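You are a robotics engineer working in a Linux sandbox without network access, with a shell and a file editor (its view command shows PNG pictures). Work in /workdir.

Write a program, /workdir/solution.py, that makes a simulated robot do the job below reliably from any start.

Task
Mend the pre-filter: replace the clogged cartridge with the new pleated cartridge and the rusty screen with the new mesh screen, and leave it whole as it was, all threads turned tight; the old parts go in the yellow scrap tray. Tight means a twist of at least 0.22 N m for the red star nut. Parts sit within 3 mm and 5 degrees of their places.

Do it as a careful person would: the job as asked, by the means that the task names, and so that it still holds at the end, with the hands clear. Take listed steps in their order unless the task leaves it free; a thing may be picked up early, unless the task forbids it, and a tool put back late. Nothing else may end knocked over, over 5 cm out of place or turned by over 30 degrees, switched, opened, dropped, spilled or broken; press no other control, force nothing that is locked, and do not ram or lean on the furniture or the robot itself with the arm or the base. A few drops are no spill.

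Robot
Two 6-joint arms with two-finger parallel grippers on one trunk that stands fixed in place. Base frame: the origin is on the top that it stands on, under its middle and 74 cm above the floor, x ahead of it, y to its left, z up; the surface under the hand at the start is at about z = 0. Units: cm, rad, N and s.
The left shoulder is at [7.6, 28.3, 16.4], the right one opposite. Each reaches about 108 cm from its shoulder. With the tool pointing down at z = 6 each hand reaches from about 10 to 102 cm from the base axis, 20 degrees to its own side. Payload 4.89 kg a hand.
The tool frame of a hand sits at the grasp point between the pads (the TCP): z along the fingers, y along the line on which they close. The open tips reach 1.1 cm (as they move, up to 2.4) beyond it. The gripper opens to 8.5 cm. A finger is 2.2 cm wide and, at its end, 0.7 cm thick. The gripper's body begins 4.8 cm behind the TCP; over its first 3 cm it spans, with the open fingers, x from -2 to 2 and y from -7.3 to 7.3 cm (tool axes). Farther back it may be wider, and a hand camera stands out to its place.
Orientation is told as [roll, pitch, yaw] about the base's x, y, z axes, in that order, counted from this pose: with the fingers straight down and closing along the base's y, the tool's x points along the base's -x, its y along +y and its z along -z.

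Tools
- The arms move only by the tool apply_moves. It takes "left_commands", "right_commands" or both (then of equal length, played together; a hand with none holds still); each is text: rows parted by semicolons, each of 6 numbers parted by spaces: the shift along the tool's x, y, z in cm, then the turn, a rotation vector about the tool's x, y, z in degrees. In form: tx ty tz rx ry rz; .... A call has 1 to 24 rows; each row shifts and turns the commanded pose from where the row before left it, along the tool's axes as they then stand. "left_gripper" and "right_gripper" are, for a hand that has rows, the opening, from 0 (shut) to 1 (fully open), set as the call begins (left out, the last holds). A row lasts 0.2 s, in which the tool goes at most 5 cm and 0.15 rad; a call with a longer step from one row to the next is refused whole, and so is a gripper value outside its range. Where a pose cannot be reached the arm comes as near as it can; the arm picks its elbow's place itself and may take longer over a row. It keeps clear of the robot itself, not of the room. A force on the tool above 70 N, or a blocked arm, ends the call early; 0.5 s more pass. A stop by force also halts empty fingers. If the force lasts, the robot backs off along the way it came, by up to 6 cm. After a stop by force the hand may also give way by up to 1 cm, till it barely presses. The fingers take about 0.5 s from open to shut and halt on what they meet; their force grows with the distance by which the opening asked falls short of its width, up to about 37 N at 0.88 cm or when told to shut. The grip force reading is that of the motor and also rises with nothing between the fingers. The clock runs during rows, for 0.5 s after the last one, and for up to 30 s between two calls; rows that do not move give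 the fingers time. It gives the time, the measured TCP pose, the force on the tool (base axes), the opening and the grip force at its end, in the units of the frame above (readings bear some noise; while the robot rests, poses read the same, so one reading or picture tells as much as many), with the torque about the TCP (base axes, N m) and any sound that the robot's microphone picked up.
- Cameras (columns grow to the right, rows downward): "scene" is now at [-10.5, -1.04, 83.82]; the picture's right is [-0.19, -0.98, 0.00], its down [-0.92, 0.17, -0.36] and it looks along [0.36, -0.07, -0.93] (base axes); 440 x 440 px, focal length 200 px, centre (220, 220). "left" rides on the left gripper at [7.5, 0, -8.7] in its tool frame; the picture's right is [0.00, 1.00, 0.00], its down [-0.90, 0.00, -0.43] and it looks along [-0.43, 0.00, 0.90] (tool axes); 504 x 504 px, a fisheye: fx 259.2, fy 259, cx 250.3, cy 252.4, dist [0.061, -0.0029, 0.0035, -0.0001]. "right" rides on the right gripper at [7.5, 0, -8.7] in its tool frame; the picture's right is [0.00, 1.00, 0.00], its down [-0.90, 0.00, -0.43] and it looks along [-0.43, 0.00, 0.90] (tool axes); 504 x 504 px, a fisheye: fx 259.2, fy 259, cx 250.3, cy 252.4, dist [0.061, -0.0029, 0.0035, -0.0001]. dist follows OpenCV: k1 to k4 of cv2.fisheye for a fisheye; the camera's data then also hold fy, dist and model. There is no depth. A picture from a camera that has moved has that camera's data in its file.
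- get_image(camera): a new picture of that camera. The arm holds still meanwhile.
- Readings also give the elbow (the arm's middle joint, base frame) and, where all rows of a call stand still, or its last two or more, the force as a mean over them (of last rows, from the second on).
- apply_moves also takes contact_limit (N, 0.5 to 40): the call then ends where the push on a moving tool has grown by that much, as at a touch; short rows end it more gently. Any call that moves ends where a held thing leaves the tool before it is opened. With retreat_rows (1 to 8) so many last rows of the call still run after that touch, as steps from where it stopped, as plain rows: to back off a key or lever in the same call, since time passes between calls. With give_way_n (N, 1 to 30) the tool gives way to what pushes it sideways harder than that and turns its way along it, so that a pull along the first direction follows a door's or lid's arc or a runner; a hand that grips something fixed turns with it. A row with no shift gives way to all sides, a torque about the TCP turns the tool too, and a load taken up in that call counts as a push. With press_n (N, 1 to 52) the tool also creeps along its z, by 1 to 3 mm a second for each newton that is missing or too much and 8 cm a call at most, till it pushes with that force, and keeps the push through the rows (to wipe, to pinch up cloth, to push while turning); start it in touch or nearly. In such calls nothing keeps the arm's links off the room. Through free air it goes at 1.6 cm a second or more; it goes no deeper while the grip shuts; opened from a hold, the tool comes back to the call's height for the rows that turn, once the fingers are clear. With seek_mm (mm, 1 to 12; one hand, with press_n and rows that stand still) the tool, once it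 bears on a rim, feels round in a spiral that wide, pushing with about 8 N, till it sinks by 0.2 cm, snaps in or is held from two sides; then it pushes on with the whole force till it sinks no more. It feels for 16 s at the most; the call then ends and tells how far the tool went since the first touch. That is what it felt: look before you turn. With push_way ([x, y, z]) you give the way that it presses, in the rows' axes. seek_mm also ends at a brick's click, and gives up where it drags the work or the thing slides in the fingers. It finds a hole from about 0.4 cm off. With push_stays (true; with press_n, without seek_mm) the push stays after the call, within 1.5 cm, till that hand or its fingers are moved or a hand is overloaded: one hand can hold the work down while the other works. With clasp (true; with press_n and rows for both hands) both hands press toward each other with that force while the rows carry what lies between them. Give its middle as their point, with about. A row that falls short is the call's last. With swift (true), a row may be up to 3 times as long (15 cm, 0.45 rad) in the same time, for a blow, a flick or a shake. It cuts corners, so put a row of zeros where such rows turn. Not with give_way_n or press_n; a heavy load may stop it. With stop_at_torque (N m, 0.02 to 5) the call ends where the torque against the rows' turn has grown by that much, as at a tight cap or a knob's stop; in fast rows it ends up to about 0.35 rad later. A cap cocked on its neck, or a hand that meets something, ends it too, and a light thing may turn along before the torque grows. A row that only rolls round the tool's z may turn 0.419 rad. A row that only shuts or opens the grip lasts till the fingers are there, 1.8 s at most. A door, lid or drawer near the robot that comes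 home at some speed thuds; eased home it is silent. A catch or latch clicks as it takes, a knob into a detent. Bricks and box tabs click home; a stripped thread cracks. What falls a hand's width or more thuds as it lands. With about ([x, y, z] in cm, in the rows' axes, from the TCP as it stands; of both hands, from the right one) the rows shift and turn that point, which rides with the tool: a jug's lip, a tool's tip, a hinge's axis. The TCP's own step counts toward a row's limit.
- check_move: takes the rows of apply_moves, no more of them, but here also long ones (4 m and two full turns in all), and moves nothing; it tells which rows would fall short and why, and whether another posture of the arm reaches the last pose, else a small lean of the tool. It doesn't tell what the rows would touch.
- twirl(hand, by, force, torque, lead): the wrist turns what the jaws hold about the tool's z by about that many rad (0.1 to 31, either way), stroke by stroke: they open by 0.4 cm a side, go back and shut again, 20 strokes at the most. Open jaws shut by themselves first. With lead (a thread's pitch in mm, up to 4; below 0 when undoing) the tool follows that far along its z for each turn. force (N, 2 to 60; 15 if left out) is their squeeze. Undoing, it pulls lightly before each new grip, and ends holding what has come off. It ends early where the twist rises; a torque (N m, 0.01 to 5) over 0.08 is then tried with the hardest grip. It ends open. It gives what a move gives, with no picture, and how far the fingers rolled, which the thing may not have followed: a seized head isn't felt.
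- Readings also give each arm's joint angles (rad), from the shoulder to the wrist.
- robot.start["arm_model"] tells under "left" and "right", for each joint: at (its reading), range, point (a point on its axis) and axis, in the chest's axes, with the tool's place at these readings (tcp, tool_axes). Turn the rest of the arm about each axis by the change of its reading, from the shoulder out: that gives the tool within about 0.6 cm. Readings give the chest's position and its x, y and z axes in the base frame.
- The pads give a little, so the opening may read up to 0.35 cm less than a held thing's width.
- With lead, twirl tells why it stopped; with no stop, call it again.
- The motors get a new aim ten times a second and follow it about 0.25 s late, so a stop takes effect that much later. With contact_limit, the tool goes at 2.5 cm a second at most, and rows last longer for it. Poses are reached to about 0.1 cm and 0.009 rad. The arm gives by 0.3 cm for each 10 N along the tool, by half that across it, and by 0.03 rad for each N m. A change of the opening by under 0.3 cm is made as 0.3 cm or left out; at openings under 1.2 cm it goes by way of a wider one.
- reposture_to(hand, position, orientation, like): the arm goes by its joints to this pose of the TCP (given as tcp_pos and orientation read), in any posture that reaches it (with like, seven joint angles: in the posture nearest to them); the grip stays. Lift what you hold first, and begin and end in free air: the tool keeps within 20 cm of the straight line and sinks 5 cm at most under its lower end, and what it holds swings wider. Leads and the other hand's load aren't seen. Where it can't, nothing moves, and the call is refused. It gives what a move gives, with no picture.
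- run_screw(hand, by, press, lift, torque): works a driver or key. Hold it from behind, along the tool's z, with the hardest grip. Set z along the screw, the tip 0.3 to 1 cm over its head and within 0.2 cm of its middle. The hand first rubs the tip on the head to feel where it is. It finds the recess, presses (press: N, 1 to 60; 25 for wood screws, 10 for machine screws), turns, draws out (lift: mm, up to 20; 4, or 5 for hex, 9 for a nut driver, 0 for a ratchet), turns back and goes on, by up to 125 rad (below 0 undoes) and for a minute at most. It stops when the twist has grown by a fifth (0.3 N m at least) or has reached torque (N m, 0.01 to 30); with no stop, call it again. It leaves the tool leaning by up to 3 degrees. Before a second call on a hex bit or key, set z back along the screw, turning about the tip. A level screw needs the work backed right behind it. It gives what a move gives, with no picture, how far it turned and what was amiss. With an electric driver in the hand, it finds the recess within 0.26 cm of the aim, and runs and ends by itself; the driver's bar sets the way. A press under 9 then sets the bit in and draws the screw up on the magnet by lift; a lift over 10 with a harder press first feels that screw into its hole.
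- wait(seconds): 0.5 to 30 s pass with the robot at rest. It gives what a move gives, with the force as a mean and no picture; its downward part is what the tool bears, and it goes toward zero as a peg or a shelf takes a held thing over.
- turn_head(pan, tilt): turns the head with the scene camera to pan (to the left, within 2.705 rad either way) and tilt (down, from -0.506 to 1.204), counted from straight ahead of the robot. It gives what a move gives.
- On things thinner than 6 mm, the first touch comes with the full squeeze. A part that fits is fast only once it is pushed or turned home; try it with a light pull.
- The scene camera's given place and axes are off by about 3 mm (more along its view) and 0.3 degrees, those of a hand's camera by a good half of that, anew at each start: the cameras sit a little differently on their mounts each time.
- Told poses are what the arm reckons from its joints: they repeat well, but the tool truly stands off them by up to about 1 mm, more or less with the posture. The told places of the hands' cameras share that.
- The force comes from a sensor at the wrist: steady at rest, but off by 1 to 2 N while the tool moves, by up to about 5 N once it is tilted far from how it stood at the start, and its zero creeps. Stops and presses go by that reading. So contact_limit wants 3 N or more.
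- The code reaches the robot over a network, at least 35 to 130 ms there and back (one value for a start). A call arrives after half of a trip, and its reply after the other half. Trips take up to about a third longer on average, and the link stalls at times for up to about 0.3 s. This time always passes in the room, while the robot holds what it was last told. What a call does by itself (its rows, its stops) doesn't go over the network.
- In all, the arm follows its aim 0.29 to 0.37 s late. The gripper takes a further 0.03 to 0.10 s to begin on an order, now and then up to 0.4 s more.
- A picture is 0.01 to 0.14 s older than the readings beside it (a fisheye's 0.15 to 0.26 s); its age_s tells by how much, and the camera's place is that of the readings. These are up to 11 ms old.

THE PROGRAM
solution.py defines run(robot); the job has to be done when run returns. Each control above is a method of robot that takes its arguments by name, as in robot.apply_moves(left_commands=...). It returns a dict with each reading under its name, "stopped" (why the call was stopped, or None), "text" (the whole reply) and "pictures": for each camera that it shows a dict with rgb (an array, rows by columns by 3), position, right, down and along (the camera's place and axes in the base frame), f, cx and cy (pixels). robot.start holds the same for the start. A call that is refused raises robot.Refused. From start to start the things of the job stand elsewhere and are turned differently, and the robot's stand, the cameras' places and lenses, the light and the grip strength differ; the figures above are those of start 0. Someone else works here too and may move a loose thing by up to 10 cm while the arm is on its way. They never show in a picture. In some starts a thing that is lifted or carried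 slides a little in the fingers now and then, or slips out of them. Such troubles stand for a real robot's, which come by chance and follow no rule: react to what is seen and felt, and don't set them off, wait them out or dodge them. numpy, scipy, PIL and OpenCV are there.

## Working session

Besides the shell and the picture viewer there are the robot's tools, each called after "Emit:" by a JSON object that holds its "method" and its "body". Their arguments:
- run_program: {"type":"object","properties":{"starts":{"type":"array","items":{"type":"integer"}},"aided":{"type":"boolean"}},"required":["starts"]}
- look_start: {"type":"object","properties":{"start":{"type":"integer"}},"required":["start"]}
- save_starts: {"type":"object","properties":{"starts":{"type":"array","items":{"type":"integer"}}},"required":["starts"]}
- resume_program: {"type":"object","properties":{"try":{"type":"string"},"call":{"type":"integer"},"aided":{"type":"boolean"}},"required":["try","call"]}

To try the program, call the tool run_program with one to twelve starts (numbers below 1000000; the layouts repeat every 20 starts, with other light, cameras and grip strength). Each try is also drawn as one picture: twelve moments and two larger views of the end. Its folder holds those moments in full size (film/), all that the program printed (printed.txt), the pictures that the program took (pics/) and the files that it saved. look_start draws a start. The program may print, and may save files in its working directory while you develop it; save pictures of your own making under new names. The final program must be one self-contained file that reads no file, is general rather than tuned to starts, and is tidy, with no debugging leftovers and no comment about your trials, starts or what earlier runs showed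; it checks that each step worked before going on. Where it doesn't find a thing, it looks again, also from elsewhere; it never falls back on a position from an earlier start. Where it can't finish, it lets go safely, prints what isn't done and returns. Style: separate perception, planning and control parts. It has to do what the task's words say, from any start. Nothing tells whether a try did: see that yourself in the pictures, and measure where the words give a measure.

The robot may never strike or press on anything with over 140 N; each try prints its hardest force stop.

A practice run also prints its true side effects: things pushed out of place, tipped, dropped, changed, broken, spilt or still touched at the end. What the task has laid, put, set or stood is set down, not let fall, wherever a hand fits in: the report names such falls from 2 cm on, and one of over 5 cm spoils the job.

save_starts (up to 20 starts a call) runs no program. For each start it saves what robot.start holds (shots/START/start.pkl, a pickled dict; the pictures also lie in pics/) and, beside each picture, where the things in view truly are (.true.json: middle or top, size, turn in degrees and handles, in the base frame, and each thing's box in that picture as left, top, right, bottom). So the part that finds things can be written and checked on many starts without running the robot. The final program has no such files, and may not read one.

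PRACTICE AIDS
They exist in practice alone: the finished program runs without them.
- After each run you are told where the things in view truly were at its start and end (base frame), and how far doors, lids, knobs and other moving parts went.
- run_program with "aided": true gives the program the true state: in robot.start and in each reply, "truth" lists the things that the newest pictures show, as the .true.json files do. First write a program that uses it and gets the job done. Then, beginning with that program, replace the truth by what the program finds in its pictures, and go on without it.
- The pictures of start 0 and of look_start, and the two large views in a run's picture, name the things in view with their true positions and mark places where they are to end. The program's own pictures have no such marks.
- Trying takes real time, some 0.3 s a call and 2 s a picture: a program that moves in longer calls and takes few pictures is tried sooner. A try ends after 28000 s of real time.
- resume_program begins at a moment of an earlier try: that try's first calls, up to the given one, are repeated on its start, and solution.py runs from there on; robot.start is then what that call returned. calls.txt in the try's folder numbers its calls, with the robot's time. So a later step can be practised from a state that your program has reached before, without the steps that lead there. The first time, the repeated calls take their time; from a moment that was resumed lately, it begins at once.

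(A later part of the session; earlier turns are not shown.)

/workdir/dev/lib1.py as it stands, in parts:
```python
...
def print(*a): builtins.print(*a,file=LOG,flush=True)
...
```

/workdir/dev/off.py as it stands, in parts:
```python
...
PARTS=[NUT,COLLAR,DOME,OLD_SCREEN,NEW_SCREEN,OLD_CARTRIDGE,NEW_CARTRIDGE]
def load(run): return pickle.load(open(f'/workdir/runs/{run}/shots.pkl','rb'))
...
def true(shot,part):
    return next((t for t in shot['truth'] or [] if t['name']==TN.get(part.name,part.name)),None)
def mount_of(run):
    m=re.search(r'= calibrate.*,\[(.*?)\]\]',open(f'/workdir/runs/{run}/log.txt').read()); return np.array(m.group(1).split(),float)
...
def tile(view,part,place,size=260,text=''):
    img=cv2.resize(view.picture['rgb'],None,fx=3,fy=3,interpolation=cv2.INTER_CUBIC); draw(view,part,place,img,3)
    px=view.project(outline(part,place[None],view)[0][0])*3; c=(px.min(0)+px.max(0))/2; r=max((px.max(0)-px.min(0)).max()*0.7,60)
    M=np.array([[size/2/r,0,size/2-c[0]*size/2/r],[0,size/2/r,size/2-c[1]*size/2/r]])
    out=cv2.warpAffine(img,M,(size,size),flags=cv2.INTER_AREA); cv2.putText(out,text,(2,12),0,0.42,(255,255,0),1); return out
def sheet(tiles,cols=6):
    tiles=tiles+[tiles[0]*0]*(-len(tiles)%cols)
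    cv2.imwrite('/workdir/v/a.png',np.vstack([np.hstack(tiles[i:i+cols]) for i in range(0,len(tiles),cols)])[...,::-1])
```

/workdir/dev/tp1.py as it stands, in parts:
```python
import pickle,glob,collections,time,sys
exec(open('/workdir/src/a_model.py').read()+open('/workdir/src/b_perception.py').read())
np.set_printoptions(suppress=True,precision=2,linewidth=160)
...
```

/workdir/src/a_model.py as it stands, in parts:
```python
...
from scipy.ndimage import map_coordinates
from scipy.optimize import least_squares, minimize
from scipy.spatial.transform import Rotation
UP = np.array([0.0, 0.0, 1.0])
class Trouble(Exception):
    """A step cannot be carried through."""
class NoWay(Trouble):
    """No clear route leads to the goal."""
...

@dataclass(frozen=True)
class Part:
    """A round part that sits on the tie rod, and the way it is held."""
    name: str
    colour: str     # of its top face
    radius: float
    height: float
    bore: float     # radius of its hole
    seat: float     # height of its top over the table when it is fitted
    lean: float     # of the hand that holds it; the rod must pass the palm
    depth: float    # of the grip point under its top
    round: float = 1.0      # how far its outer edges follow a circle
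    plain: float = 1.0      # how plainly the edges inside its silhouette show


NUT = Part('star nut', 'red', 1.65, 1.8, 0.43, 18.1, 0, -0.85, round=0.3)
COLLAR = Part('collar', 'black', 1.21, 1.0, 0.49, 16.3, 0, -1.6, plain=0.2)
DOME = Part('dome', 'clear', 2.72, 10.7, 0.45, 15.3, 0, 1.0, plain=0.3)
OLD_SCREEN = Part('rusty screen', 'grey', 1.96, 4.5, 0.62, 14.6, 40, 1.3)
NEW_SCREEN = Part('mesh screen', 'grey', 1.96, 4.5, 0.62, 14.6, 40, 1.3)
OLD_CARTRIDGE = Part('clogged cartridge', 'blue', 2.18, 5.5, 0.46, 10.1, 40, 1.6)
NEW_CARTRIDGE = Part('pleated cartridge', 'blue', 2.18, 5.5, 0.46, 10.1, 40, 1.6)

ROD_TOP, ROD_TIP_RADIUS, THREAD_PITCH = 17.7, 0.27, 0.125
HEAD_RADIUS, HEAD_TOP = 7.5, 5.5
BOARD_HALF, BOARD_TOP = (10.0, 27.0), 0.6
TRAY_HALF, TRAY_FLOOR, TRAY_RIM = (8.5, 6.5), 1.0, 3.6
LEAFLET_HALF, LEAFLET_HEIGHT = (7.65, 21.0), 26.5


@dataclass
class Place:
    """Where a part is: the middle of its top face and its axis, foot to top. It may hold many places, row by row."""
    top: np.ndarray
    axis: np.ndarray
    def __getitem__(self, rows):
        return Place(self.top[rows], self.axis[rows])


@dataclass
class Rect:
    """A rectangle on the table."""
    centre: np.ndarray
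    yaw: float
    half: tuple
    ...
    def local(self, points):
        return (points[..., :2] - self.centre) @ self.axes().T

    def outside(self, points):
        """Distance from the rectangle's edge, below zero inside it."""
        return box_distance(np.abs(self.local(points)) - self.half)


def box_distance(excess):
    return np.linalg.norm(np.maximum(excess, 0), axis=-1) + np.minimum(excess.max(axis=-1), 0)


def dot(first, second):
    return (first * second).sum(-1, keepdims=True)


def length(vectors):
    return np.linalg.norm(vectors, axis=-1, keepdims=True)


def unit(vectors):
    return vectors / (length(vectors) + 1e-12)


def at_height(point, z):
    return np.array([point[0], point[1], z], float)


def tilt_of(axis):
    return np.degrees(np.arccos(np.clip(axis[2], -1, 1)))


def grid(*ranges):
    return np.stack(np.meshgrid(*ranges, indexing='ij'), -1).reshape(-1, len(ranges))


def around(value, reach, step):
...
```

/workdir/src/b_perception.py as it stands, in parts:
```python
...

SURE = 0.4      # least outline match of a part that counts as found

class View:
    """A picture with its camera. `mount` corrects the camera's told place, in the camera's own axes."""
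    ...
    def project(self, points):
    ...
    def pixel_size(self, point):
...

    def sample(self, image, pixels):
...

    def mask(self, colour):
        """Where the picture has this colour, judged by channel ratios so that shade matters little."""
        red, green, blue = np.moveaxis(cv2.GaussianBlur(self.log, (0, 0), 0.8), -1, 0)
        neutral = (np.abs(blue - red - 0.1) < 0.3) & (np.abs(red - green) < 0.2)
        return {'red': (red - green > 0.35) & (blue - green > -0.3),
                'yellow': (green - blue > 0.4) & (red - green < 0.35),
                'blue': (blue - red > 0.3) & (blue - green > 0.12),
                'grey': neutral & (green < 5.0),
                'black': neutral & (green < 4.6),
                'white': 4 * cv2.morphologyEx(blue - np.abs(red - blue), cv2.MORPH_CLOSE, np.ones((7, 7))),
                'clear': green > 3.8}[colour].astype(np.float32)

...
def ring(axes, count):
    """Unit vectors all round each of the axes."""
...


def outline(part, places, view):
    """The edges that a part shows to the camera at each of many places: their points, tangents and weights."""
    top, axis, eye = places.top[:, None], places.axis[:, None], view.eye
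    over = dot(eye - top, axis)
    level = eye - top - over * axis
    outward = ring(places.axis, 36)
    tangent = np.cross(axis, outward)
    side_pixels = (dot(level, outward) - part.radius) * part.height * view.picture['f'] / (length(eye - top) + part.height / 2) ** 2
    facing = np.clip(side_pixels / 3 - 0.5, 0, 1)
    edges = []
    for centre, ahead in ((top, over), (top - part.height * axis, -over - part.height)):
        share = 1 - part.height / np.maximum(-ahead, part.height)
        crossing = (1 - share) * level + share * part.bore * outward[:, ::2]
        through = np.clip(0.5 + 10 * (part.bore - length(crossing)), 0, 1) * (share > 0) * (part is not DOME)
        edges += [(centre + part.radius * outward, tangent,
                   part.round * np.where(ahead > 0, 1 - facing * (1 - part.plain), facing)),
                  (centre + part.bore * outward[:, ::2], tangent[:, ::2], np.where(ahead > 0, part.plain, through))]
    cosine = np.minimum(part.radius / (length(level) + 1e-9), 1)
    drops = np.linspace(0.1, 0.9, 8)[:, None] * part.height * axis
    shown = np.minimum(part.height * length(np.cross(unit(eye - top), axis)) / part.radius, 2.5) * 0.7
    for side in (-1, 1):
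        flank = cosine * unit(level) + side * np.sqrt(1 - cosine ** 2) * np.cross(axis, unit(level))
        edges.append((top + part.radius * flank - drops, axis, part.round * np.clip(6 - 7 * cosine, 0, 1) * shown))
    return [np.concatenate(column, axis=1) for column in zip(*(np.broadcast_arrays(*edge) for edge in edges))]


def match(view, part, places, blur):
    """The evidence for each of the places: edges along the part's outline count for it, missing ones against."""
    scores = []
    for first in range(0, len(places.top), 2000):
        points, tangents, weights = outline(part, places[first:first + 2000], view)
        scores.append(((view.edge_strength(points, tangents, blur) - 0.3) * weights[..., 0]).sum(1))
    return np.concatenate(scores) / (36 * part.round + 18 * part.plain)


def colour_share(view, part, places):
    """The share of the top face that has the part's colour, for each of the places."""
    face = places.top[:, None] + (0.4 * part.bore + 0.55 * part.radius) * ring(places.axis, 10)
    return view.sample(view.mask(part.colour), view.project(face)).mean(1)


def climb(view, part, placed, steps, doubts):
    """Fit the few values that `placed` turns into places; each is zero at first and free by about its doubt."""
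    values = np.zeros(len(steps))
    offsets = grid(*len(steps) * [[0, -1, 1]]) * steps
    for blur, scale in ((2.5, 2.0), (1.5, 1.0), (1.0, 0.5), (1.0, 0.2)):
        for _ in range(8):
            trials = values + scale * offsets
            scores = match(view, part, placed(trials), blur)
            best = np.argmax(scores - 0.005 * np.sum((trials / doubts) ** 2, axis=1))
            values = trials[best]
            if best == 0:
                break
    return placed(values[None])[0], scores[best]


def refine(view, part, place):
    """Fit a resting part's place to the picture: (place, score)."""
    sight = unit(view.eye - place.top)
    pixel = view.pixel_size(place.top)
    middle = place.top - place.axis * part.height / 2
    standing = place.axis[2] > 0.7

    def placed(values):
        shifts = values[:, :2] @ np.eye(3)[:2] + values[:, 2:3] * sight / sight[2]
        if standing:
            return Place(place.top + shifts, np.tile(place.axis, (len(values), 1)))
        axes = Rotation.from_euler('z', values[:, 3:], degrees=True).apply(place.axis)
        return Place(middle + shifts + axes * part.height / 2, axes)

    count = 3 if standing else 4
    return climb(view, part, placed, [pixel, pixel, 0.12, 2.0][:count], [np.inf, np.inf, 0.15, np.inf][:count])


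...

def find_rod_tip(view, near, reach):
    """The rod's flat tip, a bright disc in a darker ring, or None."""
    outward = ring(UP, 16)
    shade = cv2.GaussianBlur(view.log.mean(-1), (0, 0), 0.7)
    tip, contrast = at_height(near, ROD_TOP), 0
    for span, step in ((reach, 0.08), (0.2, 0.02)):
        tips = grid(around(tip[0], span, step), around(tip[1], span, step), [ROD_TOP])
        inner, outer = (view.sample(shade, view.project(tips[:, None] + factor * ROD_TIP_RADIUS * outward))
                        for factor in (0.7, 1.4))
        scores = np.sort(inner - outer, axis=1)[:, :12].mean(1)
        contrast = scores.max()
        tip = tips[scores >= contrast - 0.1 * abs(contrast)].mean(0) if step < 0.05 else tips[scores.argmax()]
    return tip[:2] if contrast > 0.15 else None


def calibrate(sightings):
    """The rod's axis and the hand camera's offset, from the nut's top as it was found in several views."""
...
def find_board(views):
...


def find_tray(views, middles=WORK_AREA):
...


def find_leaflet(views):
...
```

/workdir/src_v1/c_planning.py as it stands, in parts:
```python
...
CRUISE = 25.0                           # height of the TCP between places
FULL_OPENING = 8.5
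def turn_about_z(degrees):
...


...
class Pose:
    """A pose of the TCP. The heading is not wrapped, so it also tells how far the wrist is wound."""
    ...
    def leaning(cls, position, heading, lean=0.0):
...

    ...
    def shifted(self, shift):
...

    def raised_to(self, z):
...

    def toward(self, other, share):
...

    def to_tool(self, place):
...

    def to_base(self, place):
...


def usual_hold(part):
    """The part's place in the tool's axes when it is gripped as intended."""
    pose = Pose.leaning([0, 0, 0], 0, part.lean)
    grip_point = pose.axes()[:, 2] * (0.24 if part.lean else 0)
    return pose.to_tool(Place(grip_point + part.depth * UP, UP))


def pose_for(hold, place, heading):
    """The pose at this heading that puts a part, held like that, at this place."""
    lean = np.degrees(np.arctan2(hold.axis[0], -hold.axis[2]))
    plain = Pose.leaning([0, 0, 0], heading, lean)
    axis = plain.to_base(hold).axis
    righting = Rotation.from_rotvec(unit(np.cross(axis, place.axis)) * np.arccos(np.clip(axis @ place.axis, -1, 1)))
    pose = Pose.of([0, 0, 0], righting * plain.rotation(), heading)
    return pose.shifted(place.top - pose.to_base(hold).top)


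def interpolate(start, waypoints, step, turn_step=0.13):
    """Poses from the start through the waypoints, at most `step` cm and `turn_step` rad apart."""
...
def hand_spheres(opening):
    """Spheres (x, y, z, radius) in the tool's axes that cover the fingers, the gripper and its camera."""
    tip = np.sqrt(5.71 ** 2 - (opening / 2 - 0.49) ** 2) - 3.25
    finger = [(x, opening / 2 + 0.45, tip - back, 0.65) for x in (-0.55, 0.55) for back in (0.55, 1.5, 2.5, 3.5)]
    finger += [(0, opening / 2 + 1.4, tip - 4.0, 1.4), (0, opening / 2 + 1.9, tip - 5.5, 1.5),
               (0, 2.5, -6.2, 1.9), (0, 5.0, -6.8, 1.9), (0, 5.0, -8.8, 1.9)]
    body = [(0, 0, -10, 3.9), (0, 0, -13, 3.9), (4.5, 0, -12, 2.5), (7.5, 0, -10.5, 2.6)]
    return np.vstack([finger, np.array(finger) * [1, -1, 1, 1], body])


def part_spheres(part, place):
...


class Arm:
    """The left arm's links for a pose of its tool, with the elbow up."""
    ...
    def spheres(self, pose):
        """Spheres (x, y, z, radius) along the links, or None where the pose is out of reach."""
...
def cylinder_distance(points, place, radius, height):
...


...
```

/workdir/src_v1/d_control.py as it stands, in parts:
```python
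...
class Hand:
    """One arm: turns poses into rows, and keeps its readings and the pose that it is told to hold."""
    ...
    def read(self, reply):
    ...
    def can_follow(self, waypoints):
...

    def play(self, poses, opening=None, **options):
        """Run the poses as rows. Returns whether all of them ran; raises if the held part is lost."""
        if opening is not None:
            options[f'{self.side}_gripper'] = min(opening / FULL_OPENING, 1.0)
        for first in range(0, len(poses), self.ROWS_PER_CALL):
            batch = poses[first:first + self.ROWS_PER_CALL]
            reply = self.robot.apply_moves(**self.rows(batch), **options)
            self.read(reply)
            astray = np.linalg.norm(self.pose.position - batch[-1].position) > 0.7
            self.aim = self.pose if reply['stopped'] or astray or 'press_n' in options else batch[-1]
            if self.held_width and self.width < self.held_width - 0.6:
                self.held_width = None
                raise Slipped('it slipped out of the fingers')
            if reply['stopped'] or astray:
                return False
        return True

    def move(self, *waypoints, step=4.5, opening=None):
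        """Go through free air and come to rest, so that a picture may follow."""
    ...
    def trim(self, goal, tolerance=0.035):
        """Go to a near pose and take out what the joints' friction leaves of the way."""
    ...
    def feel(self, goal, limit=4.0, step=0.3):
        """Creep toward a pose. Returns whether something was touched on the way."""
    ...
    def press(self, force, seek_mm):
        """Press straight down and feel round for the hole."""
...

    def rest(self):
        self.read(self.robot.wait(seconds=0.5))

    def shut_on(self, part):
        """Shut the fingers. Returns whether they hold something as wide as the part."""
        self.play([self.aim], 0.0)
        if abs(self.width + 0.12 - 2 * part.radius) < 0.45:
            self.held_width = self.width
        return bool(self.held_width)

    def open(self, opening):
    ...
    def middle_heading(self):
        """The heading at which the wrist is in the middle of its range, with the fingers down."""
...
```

View /workdir/v/a.png

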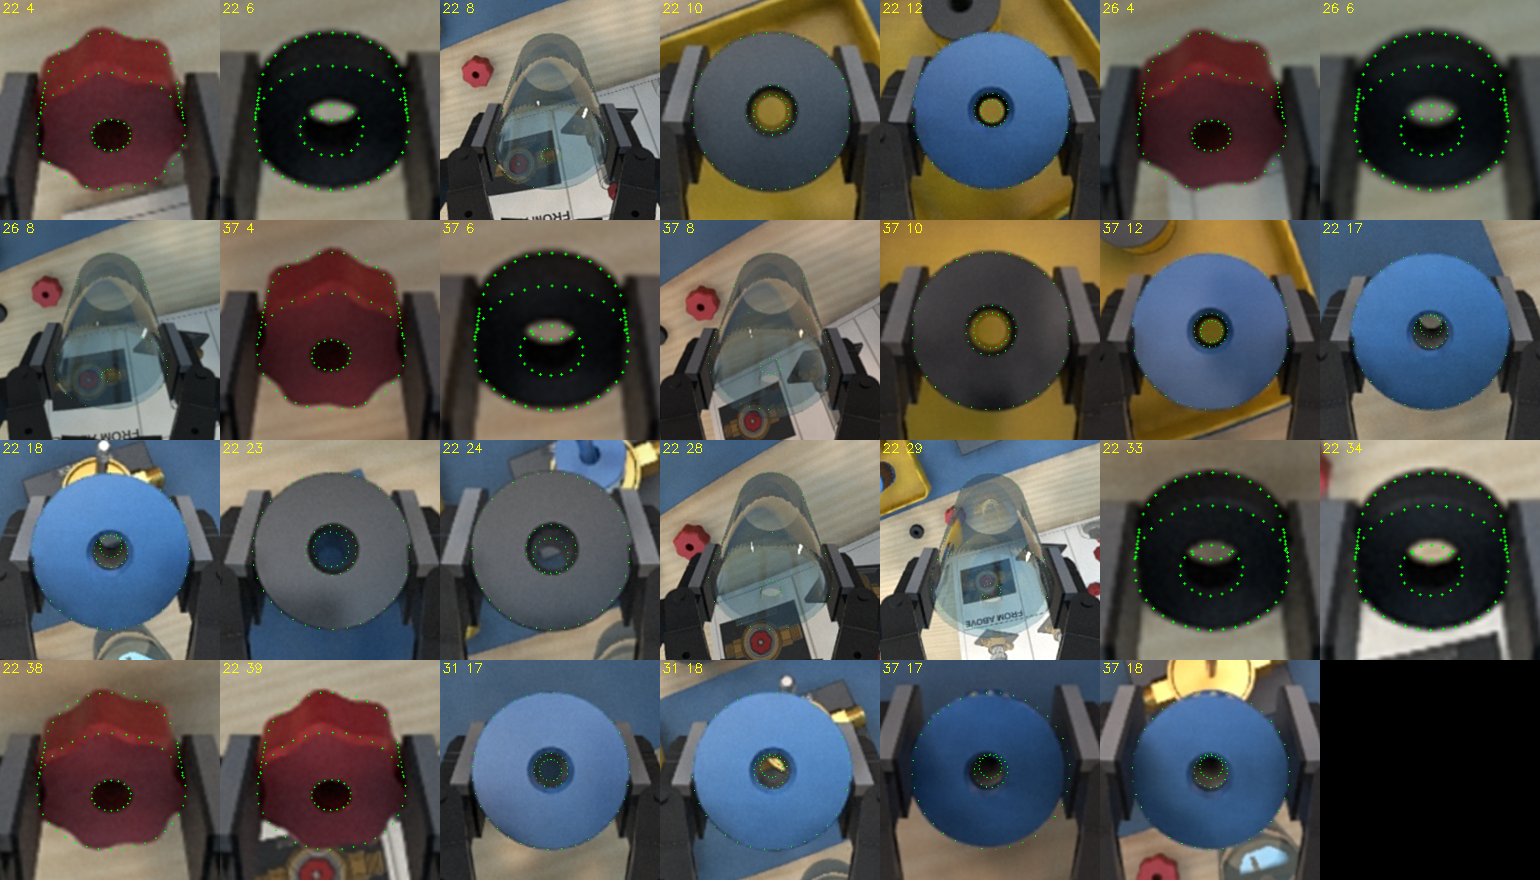

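```bash
cd /workdir; cat > dev/t1.py <<'EOF'
exec(open('/workdir/dev/off.py').read())
tiles=[]
for r,i in (('009_start22',29),('009_start37',8),('009_start22',26),('009_start22',7),('009_start22',25),('009_start26',7)):
    S=load(r); v=View(S[i]['pic'],mount_of(r)); t=true(S[i],DOME)
    tiles.append(tile(v,DOME,Place(np.array(t['centre'])+UP*5.35,UP),480,'%s %d'%(r,i)))
sheet(tiles,3)
EOF
python dev/t1.py
```

```text
(no output)
```

View /workdir/v/a.png

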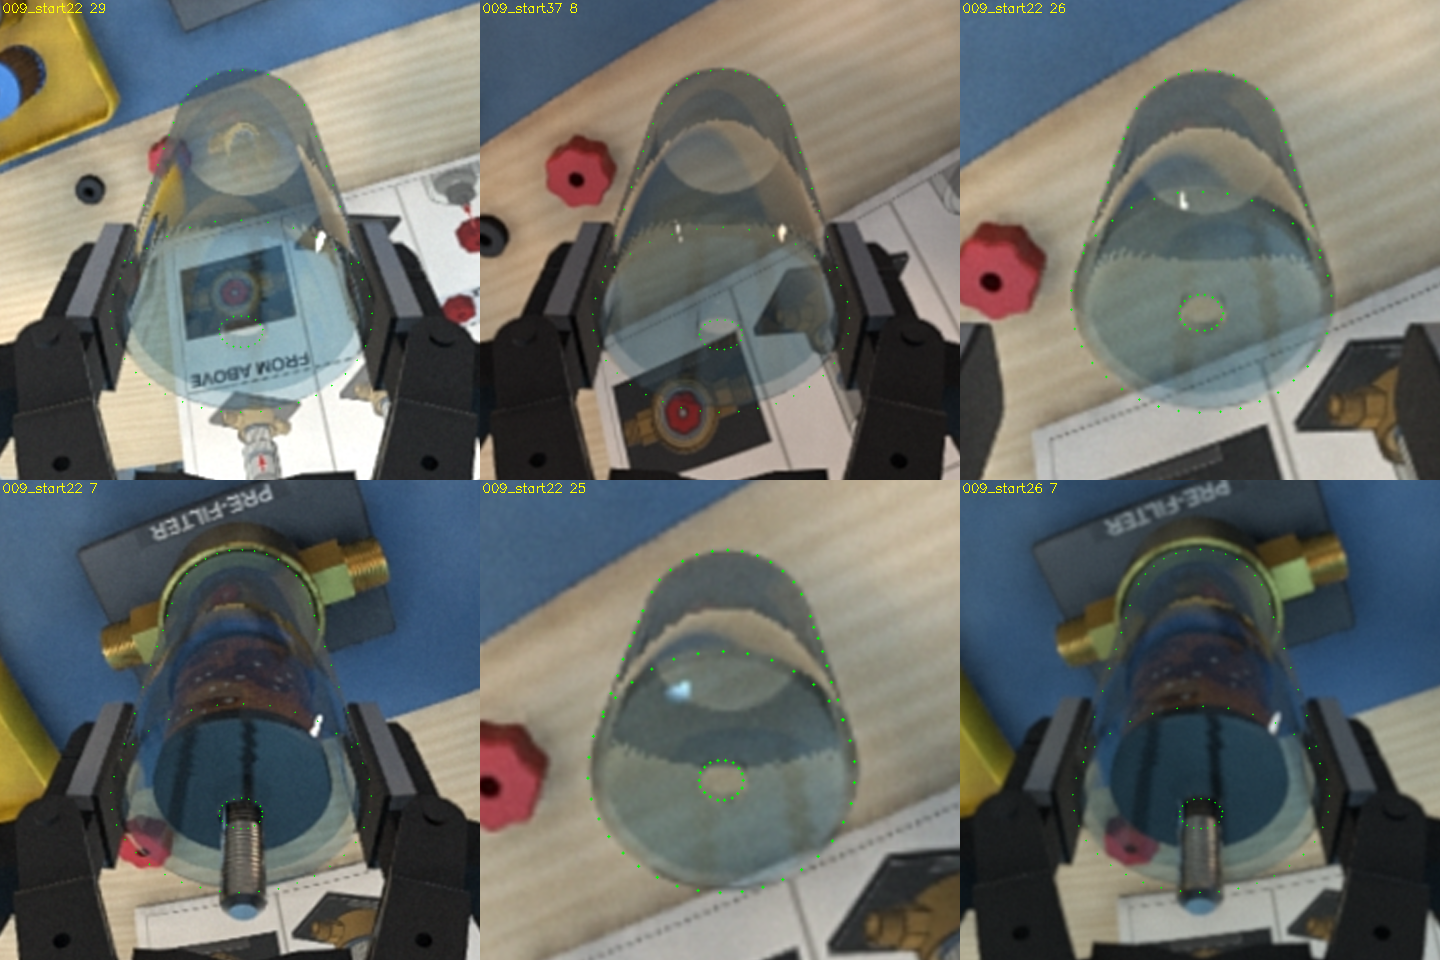

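```bash
cd /workdir; python - <<'EOF'
s=open('src/a_model.py').read()
a=s.index('@dataclass(frozen=True)'); b=s.index('@dataclass\nclass Place')
s=s[:a]+'''@dataclass(frozen=True)
class Part:
    """A round part that sits on the tie rod, and the way it is held."""
    name: str
    colour: str     # of its end faces
    side: str       # the colour of its wall
    plain: float    # how plainly (0 to 1) the edges inside its silhouette show
    radius: float
    height: float
    bore: float     # radius of its hole
    seat: float     # height of its top over the table when it is fitted
    lean: float     # of the hand that holds it; the rod must pass the palm
    bite: float     # how far under its top the pads take it
    along: float    # how far beyond the TCP they do so


NUT = Part('star nut', 'red', 'red', 1.0, 1.65, 1.8, 0.43, 18.1, 0, 0.95, 1.8)
COLLAR = Part('collar', 'black', 'black', 0.2, 1.21, 1.0, 0.49, 16.3, 0, 0.5, 2.1)
DOME = Part('dome', 'clear', 'clear', 0.3, 2.72, 10.7, 0.45, 15.3, 0, 2.2, 1.0)
OLD_SCREEN = Part('rusty screen', 'grey', 'rust', 1.0, 1.96, 4.5, 0.62, 14.6, 40, 1.5, 0.24)
NEW_SCREEN = Part('mesh screen', 'grey', 'pale', 1.0, 1.96, 4.5, 0.62, 14.6, 40, 1.5, 0.24)
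OLD_CARTRIDGE = Part('clogged cartridge', 'blue', 'rust', 1.0, 2.18, 5.5, 0.46, 10.1, 40, 1.6, 0.24)
NEW_CARTRIDGE = Part('pleated cartridge', 'blue', 'pale', 1.0, 2.18, 5.5, 0.46, 10.1, 40, 1.6, 0.24)

ROD_TOP, ROD_TIP_RADIUS, THREAD_PITCH = 17.7, 0.27, 0.125
PLATE_HALF, PLATE_TOP = (4.5, 6.5), 1.2
PORTS_HALF, PORTS_TOP = (1.6, 6.8), 4.4
BOWL_RADIUS, BOWL_TOP = 3.3, 5.4
BOARD_HALF, BOARD_TOP = (10.0, 27.0), 0.6
TRAY_HALF, TRAY_FLOOR, TRAY_RIM = (8.5, 6.5), 1.0, 3.6
LEAFLET_HALF, LEAFLET_HEIGHT = (7.65, 21.0), 26.5


'''+s[b:]
s=s.replace('''        return Place(self.top[rows], self.axis[rows])
''','''        return Place(self.top[rows], self.axis[rows])

    def middle(self, part):
        return self.top - self.axis * part.height / 2

    def stands(self):
        return self.axis[..., 2] > 0.7
''')
s=s.replace('''def tilt_of(axis):
    return np.degrees(np.arccos(np.clip(axis[2], -1, 1)))
''','''def level_direction(degrees):
    return np.stack([np.cos(np.radians(degrees)), np.sin(np.radians(degrees)), np.zeros_like(degrees, float)], -1)


def bearing(direction):
    return np.degrees(np.arctan2(direction[1], direction[0]))
''')
s=s.replace("from scipy.optimize import least_squares, minimize","from scipy.optimize import least_squares")
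open('src/a_model.py','w').write(s)

s=open('src/b_perception.py').read()
s=s.replace("SURE = 0.4      # least outline match of a part that counts as found","SURE = 0.2      # least evidence for a part that counts as found")
s=s.replace("""    edges = []
    for centre, ahead""","""    smooth = 1 - (part is NUT) * axis[..., 2:] ** 2     # a star has straight edges only when seen from the side
    edges = []
    for centre, ahead""")
s=s.replace("part.round * np.where(ahead","smooth * np.where(ahead").replace("part.round * np.clip(6","smooth * np.clip(6")
s=s.replace("return np.concatenate(scores) / (36 * part.round + 18 * part.plain)","return np.concatenate(scores) / (18 * part.plain + np.where((part is NUT) & places.stands(), 0, 36))")
a=s.index('def colour_share'); b=s.index('def climb')
s=s[:a]+'''def colour_share(view, part, places):
    """The share of the top face, or of a lying part's wall, that has the part's colour, for each of the places."""
    face = places.top[:, None] + (0.4 * part.bore + 0.55 * part.radius) * ring(places.axis, 10)
    across = part.radius * unit(np.cross(places.axis, view.eye - places.top))
    drops, offsets = grid([0.25, 0.5, 0.75], [-0.6, 0, 0.6]).T[..., None]
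    wall = places.top[:, None] - drops * part.height * places.axis[:, None] + offsets * across[:, None]
    return np.where(places.stands(), *(view.sample(view.mask(colour), view.project(points)).mean(1)
                                       for colour, points in ((part.colour, face), (part.side, wall))))


'''+s[b:]
a=s.index('def refine'); b=s.index('def find_rod_tip')
s=s[:a]+'''def refine(view, part, place, height_doubt=0.15):
    """Fit a resting part's place to the picture: (place, score)."""
    sight = unit(view.eye - place.top)
    pixel = view.pixel_size(place.top)

    def placed(values):
        middles = place.middle(part) + values[:, :2] @ np.eye(3)[:2] + values[:, 2:3] * sight / max(sight[2], 0.5)
        turns = values[:, 3:] if count == 4 else np.zeros((len(values), 1))
        axes = Rotation.from_euler('z', turns, degrees=True).apply(place.axis)
        return Place(middles + axes * part.height / 2, axes)

    count = 3 if place.stands() else 4
    return climb(view, part, placed, [pixel, pixel, 0.12, 2.0][:count], [np.inf, np.inf, height_doubt, np.inf][:count])


def find_among(view, part, places, count=3):
    """Fit the part to the picture from the likeliest few of many places: [(place, score)], the best first."""
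    share = colour_share(view, part, places)
    places, share = places[share > 0.55], share[share > 0.55]
    if not len(share):
        return []
    scores = share * (match(view, part, places, 2.5) + 1)
    fits = []
    while len(fits) < count and scores.max() > 0:
        guess = places[scores.argmax()]
        fits.append(refine(view, part, guess))
        alike = (length(places.middle(part) - guess.middle(part)) < part.radius) & (np.abs(dot(places.axis, guess.axis)) > 0.8)
        scores[alike[:, 0]] = 0
    return sorted((fit for fit in fits if fit[1] > SURE), key=lambda fit: -fit[1])


def spots_near(view, near, reach):
    """Points on the table round a point, as close together as the picture can tell them apart."""
    step = max(2 * view.pixel_size(near), reach / 70)
    spots = grid(around(near[0], reach, step), around(near[1], reach, step))
    return spots[np.linalg.norm(spots - near[:2], axis=1) < reach + step]


def find_part(view, part, world, near, reach, axes):
    """The part resting within `reach` of a point with one of the axes, or None."""
    fits = find_among(view, part, world.resting_places(part, spots_near(view, near, reach), axes))
    return fits[0][0] if fits else None


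def find_nut_on_rod(view, near, reach):
    spots = spots_near(view, at_height(near, NUT.seat), reach)
    tops = np.column_stack([spots, np.full(len(spots), NUT.seat)])
    fits = find_among(view, NUT, Place(tops, np.broadcast_to(UP, tops.shape)))
    return fits[0][0] if fits else None


def find_held(view, part, expected):
    """The part in the fingers, which may have slid down since it was last seen, or None."""
    ahead = unit(np.cross(view.axes[0], UP))

    def placed(values):
        return Place(expected.top - values[:, :1] * UP + values[:, 1:] * ahead, np.tile(expected.axis, (len(values), 1)))

    doubts = np.array([0.7, 0.4 if part.lean else 0.005])
    guesses = grid(np.arange(-0.3, 2.5, 0.1), around(0, 0.8, 0.1) if part.lean else [0])
    guess = guesses[np.argmax(match(view, part, placed(guesses), 1.5) - 0.005 * np.sum((guesses / doubts) ** 2, axis=1))]
    place, score = climb(view, part, lambda values: placed(guess + values), [0.05, 0.03], doubts)
    return place if score > SURE / 2 else None


'''+s[b:]
s=s.replace("""                'white': 4""","""                'pale': (np.abs(blue - red - 0.1) < 0.25) & (green > 4.2),
                'rust': (red - blue > 0.3) & (green < 4.8),
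                'white': 4""")
open('src/b_perception.py','w').write(s)

s=open('src/c_planning.py').read()
a=s.index('def usual_hold'); b=s.index('def pose_for')
s=s[:a]+'''def hold_for(part, lean):
    """The part's place in the tool's axes when a hand that leans so far holds it upright."""
    axis = Pose.leaning([0, 0, 0], 0, lean).axes()[2]
    return Place(part.along * UP + part.bite * axis, axis)


def lean_of(hold):
    return np.degrees(np.arctan2(hold.axis[0], -hold.axis[2]))


def opening_for(part):
    return 2 * part.radius + (2.6 if part.lean else 2.2)


def tip_length(opening):
    """How far the fingertips reach beyond the TCP."""
    return np.sqrt(5.71 ** 2 - (opening / 2 - 0.49) ** 2) - 3.25


def lowest_tip(pose, opening):
    """The lowest point of the fingertips' ends, midway between the fingers."""
    x, _, z = pose.axes().T
    return pose.position + tip_length(opening) * z - 1.1 * x * np.clip(20 * x[2], -1, 1)


'''+s[b:]
s=s.replace("""    lean = np.degrees(np.arctan2(hold.axis[0], -hold.axis[2]))
    plain = Pose.leaning([0, 0, 0], heading, lean)""","""    plain = Pose.leaning([0, 0, 0], heading, lean_of(hold))""")
s=s.replace("tip = np.sqrt(5.71 ** 2 - (opening / 2 - 0.49) ** 2) - 3.25\n    finger","tip = tip_length(opening)\n    finger")
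a=s.index('@dataclass\nclass World')
s=s[:a]+'''def block_distance(points, rect, top):
    return box_distance(np.stack([rect.outside(points), points[..., 2] - top], -1))


@dataclass
class World:
    """What is known of the things on the table."""
    board: Rect
    tray: Rect
    leaflet: Rect
    rod: np.ndarray     # where its axis meets the table
    fitted: dict        # the heights of the tops of the parts on the rod
    loose: dict         # the places of the parts that rest elsewhere

    def under_rod(self, half):
        return Rect(self.rod, self.board.yaw, half)

    def floor(self, spots):
        """The height of what a thing would rest on at each spot."""
        levels = ((self.tray, TRAY_FLOOR), (self.under_rod(PLATE_HALF), PLATE_TOP), (self.board, BOARD_TOP))
        return np.select([rect.outside(spots) < 0 for rect, _ in levels], [top for _, top in levels])

    def on_level_ground(self, part, place):
        """Whether a standing part is clear of the edges that could tip it."""
        return not any(-0.3 < rect.outside(place.top) < part.radius + 1.8 for rect in (self.board, self.under_rod(PLATE_HALF)))

    def resting_places(self, part, spots, axes):
        """The places of a part that rests on each of the spots with each of the axes, where nothing else is."""
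        spots = np.column_stack([spots, self.floor(spots)])
        spots = spots[(self.distance(spots + UP, (part,)) > 0.4) & (self.leaflet.outside(spots) > 0)]
        spots, axes = np.repeat(spots, len(axes), axis=0), np.tile(axes, (len(spots), 1))
        rise = np.abs(axes[:, 2:]) * part.height / 2 + length(axes[:, :2]) * part.radius
        return Place(spots + rise * UP + axes * part.height / 2, axes)

    def distance(self, points, skip=()):
        """How far the points are from the nearest thing, leaving out the skipped parts or the 'filter'."""
        z = points[..., 2]
        depth, width = self.leaflet.half
        across, along = np.moveaxis(self.leaflet.local(points), -1, 0)
        slope = unit(np.array([-LEAFLET_HEIGHT, 2 * depth]))
        distances = [box_distance(np.stack([(across + depth) * slope[0] + z * slope[1], np.abs(along) - width,
                                            z - LEAFLET_HEIGHT], -1)),
                     box_distance(np.stack([np.abs(self.tray.outside(points) + 0.2) - 0.3, z - TRAY_RIM], -1))]
        if 'filter' not in skip:
            distances += [cylinder_distance(points, Place(at_height(self.rod, top), UP), radius, top)
                          for radius, top in ((BOWL_RADIUS, BOWL_TOP), (DOME.radius, NUT.seat))]
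            distances.append(block_distance(points, self.under_rod(PORTS_HALF), PORTS_TOP))
        distances += [cylinder_distance(points, place, part.radius, part.height)
                      for part, place in self.loose.items() if part not in skip]
        return np.min(distances, axis=0)

    def on_rod(self, height):
        return Place(at_height(self.rod, height), UP)


class Planner:
    """Chooses grips, routes and free spots that keep the arm, the hand and its load clear of the things."""

    def __init__(self, arm, world):
        self.arm, self.world = arm, world

    def clearance(self, poses, opening, load=(), skip=()):
        """The least gap along the poses. `load` holds the spheres of a held part, in the tool's axes."""
        tool = np.vstack([hand_spheres(opening), *load])
        body = tool[:, 2] < -4
        gaps = []
        for pose in poses:
            links = self.arm.spheres(pose)
            if links is None:
                return -np.inf
            points = pose.position + tool[:, :3] @ pose.axes().T
            gaps += [self.world.distance(points, skip) - tool[:, 3],
                     (points[:, 2] - self.world.floor(points) - tool[:, 3])[body],
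                     np.minimum(self.world.distance(links[:, :3]), links[:, 2]) - links[:, 3] - 1.0]
        return np.concatenate(gaps).min()

    def pose_at(self, part, hold, place, heading):
        """The pose that has the part at this place, raised as far as the fingertips need."""
        pose = pose_for(hold, place, heading)
        lowest = lowest_tip(pose, 2 * part.radius)
        return pose.shifted(UP * max(self.world.floor(lowest) + 0.15 - lowest[2], 0))

    def approaches(self, part, hold, place, preferred=-20):
        """Poses that have the part at the place and can be come down to, the best first."""
        skip = (part, 'filter') if np.linalg.norm(place.top[:2] - self.world.rod) < 1 else (part,)
        headings = range(-200, 121, 10) if place.stands() else bearing(place.axis) + np.arange(-360, 181, 180)
        ranked = []
        for heading in headings:
            pose = self.pose_at(part, hold, place, heading)
            gap = self.clearance(interpolate(pose, [pose, pose.raised_to(CRUISE)], 2.5), opening_for(part), skip=skip)
            if gap > 0.1 and np.linalg.norm(pose.swing) < np.radians(65) and -260 < heading < 170:
                ranked.append((abs(heading - preferred) / 60 - min(gap, 2.5), heading, pose))
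        return [pose for *_, pose in sorted(ranked)]

    def grips(self, part, place, rights_it=False):
        """Ways to take a resting part, the best first: (hold, place, pose).

        A lying part is best taken with a lean that lets the hand stand it up by a quarter turn.
        """
        if place.stands():
            leans, places = dict.fromkeys((part.lean, 0, 15, -15, 30)), [place]
        else:
            leans = (-35, 55, -45, 45) + (() if rights_it else (90, -90, 70, -70))
            places = [place, Place(place.top - part.height * place.axis, -place.axis)]
        for lean in leans:
            hold = hold_for(part, lean)
            for either in places[:1 if part is DOME and abs(lean) < 60 else 2]:
                yield from ((hold, either, pose) for pose in self.approaches(part, hold, either))

    def routes(self, start, goal, opening, load):
        """Clear ways up, across and down to the goal, the shortest first."""
        hang = max((np.linalg.norm(sphere[:3]) for spheres in load for sphere in spheres), default=0)
        for extra in (0, 7, 14):
            height = max(CRUISE, NUT.seat + 2 + hang) + extra
            up, over = start.raised_to(height), goal.raised_to(height)
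            middle = up.toward(over, 0.5)
            outer = at_height([self.world.rod[0] + 11, 0.5 * middle.position[1]], middle.position[2])
            for across in ([over], [Pose(outer, middle.heading, 0.5 * middle.swing), over]):
                if self.clearance(interpolate(up, across, 3.0), opening, load) > 0.1:
                    yield [up, *across, goal]

    def level_places(self, part, wish, axes=(UP,)):
        """Free, level places on the board or the table, the nearest to the wish first."""
        world = self.world
        spots = grid(np.arange(12, 50, 1.0), np.arange(-35, 36, 1.0))
        points = np.column_stack([spots, np.full(len(spots), 2.0)])
        room = np.min([world.distance(points, (part,)), np.abs(world.board.outside(spots)) + 2.4,
                       world.tray.outside(spots), world.under_rod(PLATE_HALF).outside(spots) + 1], axis=0)
        room -= part.radius if axes[0][2] else max(part.radius, 0.3 * part.height)
        costs = np.linalg.norm((spots - wish) * (2, 1), axis=1) - 2 * np.minimum(room, 5)
        return self.spread(part, spots, np.where(room > 3.2, costs, np.inf), axes)

    def parking_places(self, part):
        """Places on the bare table in front of the filter, away from the new parts."""
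        return self.level_places(part, self.world.rod + (13.5, -3 if part is DOME else -12))

    def regrip_places(self, part, hold):
        """Places to put a badly held part: upright if the hand can stand it up, else lying where it can do so next."""
        if abs(lean_of(hold)) < 60:
            return self.level_places(part, self.world.rod + (4, 14)) if part.lean else self.parking_places(part)
        lying = self.level_places(part, self.world.rod + (14, 0), level_direction(np.array([-90, 90, -45, 45])))
        return (place for place in lying if any(self.grips(part, place, rights_it=True)))

    def tray_places(self, part):
        """Free places in the tray; the first part goes to the end near the robot, to leave room for the second."""
        tray = self.world.tray
        spots = tray.centre + grid(np.arange(-4, 4.5, 1.0), np.arange(-2, 2.5, 1.0)) @ tray.axes()
        room = self.world.distance(np.column_stack([spots, np.full(len(spots), 3.0)]), (part,)) - part.radius
        return self.spread(part, spots, np.where(room > 0.5, 0.1 * spots[:, 0] - np.minimum(room, 2.9), np.inf), (UP,))

    def spread(self, part, spots, costs, axes):
        for _ in range(10):
            if not np.isfinite(costs.min()):
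                return
            spot = spots[costs.argmin()]
            places = self.world.resting_places(part, spot[None], axes)
            yield from (places[i] for i in range(len(places.top)))
            costs = np.where(np.linalg.norm(spots - spot, axis=1) < 2.5, np.inf, costs)


'''
open('src/c_planning.py','w').write(s)

s=open('src/d_control.py').read()
s=s.replace("if self.held_width and self.width < self.held_width - 0.6:","if self.held_width and (self.width < self.held_width - 0.6 or 'left the tool' in (reply['stopped'] or '')):")
s=s.replace("if abs(self.width + 0.12 - 2 * part.radius) < 0.45:","if -0.3 < self.width - 2 * part.radius < 0.5:")
s=s.replace("""    def rest(self):
        self.read(self.robot.wait(seconds=0.5))""","""    def rest(self, seconds=0.5):
        self.read(self.robot.wait(seconds=seconds))""")
open('src/d_control.py','w').write(s)
EOF
cat > src/e_job.py <<'EOF'
# --------------------------------------------------------------------------------------------- the job

STROKE = 360 * 6 / 7        # six of the nut's seven lobes, so that each new grip finds it the same way
SEATED, TIGHT = 0.10, 0.33  # N m
TRIES = 8
ANY_AXIS = np.vstack([UP, level_direction(np.arange(0, 180, 10))])


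class Job:
    def __init__(self, robot):
        self.robot = robot
        self.hand = Hand(robot, 'left')
        self.mount = np.zeros(3)
        self.world = self.planner = None
        self.held = self.hold = None        # the part in the fingers, and its place in the tool's axes
        self.held_true = False              # whether it is held straight, as fitting it needs

    # Looking

    def look(self, camera='left'):
        picture = self.robot.get_image(camera=camera)['pictures'][camera]
        return View(picture, self.mount if camera == 'left' else np.zeros(3))

    def clear_the_view(self):
        """Fold the right arm out to its side, and bring the left hand high over the near part of the table."""
        right = Hand(self.robot, 'right')
        right.move(right.aim.raised_to(44), Pose.leaning([45, -50, 44], -30), Pose.leaning([20, -78, 44], -80))
        self.hand.move(self.hand.aim.raised_to(38), Pose.leaning([28, 16, 36], 0))

    def survey(self):
        """Find the board, the tray, the leaflet, the filter and the new parts."""
        views = [View(self.robot.start['pictures']['scene']), self.look()]
        for x, y in ((30, 0), (30, 24), (34, -10)):
            found = [find_board(views), find_tray(views), find_leaflet(views)]
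            board = found[0][0]
            nut = find_nut_on_rod(views[-1], board.centre, 12)
            if nut and min(score for _, score in found) > 0.35:
                break
            self.robot.turn_head(pan=0.0, tilt=1.15)
            self.hand.move(Pose.leaning([x, y, 36], 0))
            views = [self.look('scene'), self.look()]
        else:
            raise Trouble('the filter, its board, the tray or the leaflet was not found')
        fitted = {part: part.seat for part in (OLD_CARTRIDGE, OLD_SCREEN, DOME, COLLAR, NUT)}
        world = self.world = World(*(rect for rect, _ in found), nut.top[:2], fitted, {})
        self.planner = Planner(Arm(self.robot.start), world)
        middle = at_height(board.centre, 0)
        for part in (NEW_CARTRIDGE, NEW_SCREEN):
            world.loose[part] = find_part(views[-1], part, world, middle, 34, [UP]) or self.search(part, middle)

    def search(self, part, near):
        """Look over the whole table for a part that may stand or lie anywhere, beginning round a point."""
        stations = np.array([(28, 0), (28, -28), (28, 24), (40, -10), (60, -35), (60, 40), (22, 10)])
        for station in sorted(stations, key=lambda spot: np.linalg.norm(spot - (7, 0) - near[:2])):
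            try:
                self.travel([Pose.leaning(at_height(station, 36), heading) for heading in (0, -30, 30)], FULL_OPENING)
            except NoWay:
                continue
            for guess in find_strays(self.look(), part, self.world):
                place = self.inspect(part, guess.middle(part))
                if place:
                    return place
        raise Trouble(f'the {part.name} was not found')

    def inspect(self, part, spot):
        """Take a close look from above at a spot where the part seems to be. Returns its place, or None."""
        poses = [Pose.leaning(spot + UP * rise + 5 * level_direction(heading), heading, lean)
                 for rise in (12, 19, 26) for lean in (0, 25) for heading in (-20, -80, 40, -140, 100)]
        try:
            self.travel(pose for pose in poses
                        if self.planner.clearance(interpolate(pose, [pose, pose.raised_to(CRUISE)], 3), FULL_OPENING) > 1)
        except NoWay:
            return None
        return find_part(self.look(), part, self.world, spot, 3, ANY_AXIS)

    def centre_on_nut(self):
        """See the nut from above and from two opposite sides; that fixes the rod's axis and the camera's offset."""
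        hand, world = self.hand, self.world
        over = Pose.leaning(at_height(world.rod, NUT.seat + 4), -20)
        self.travel([over.shifted(7.5 * level_direction(over.heading))], opening_for(NUT))
        sightings = []
        for turn in (None, 180, 0):
            if turn is not None:
                hand.move(Pose.leaning(at_height(world.rod, NUT.seat + 4), hand.middle_heading() - STROKE / 2 + turn))
            view = self.look()
            nut = find_nut_on_rod(view, world.rod, 3 if sightings else 12)
            if not nut:
                raise Trouble('the nut was not found on the filter')
            sightings.append((view, nut.top))
            world.rod = nut.top[:2]
        world.rod, self.mount = calibrate(sightings)

    def measure_slide(self, view):
        """See how far the held part has slid down in the fingers, and note its new hold."""
        expected = self.hand.pose.to_base(self.hold)
        place = find_held(view, self.held, expected)
        if not place:
            return 0.0
        self.hold = self.hand.pose.to_tool(place)
        return expected.top[2] - place.top[2]

    def feel_top(self, part):
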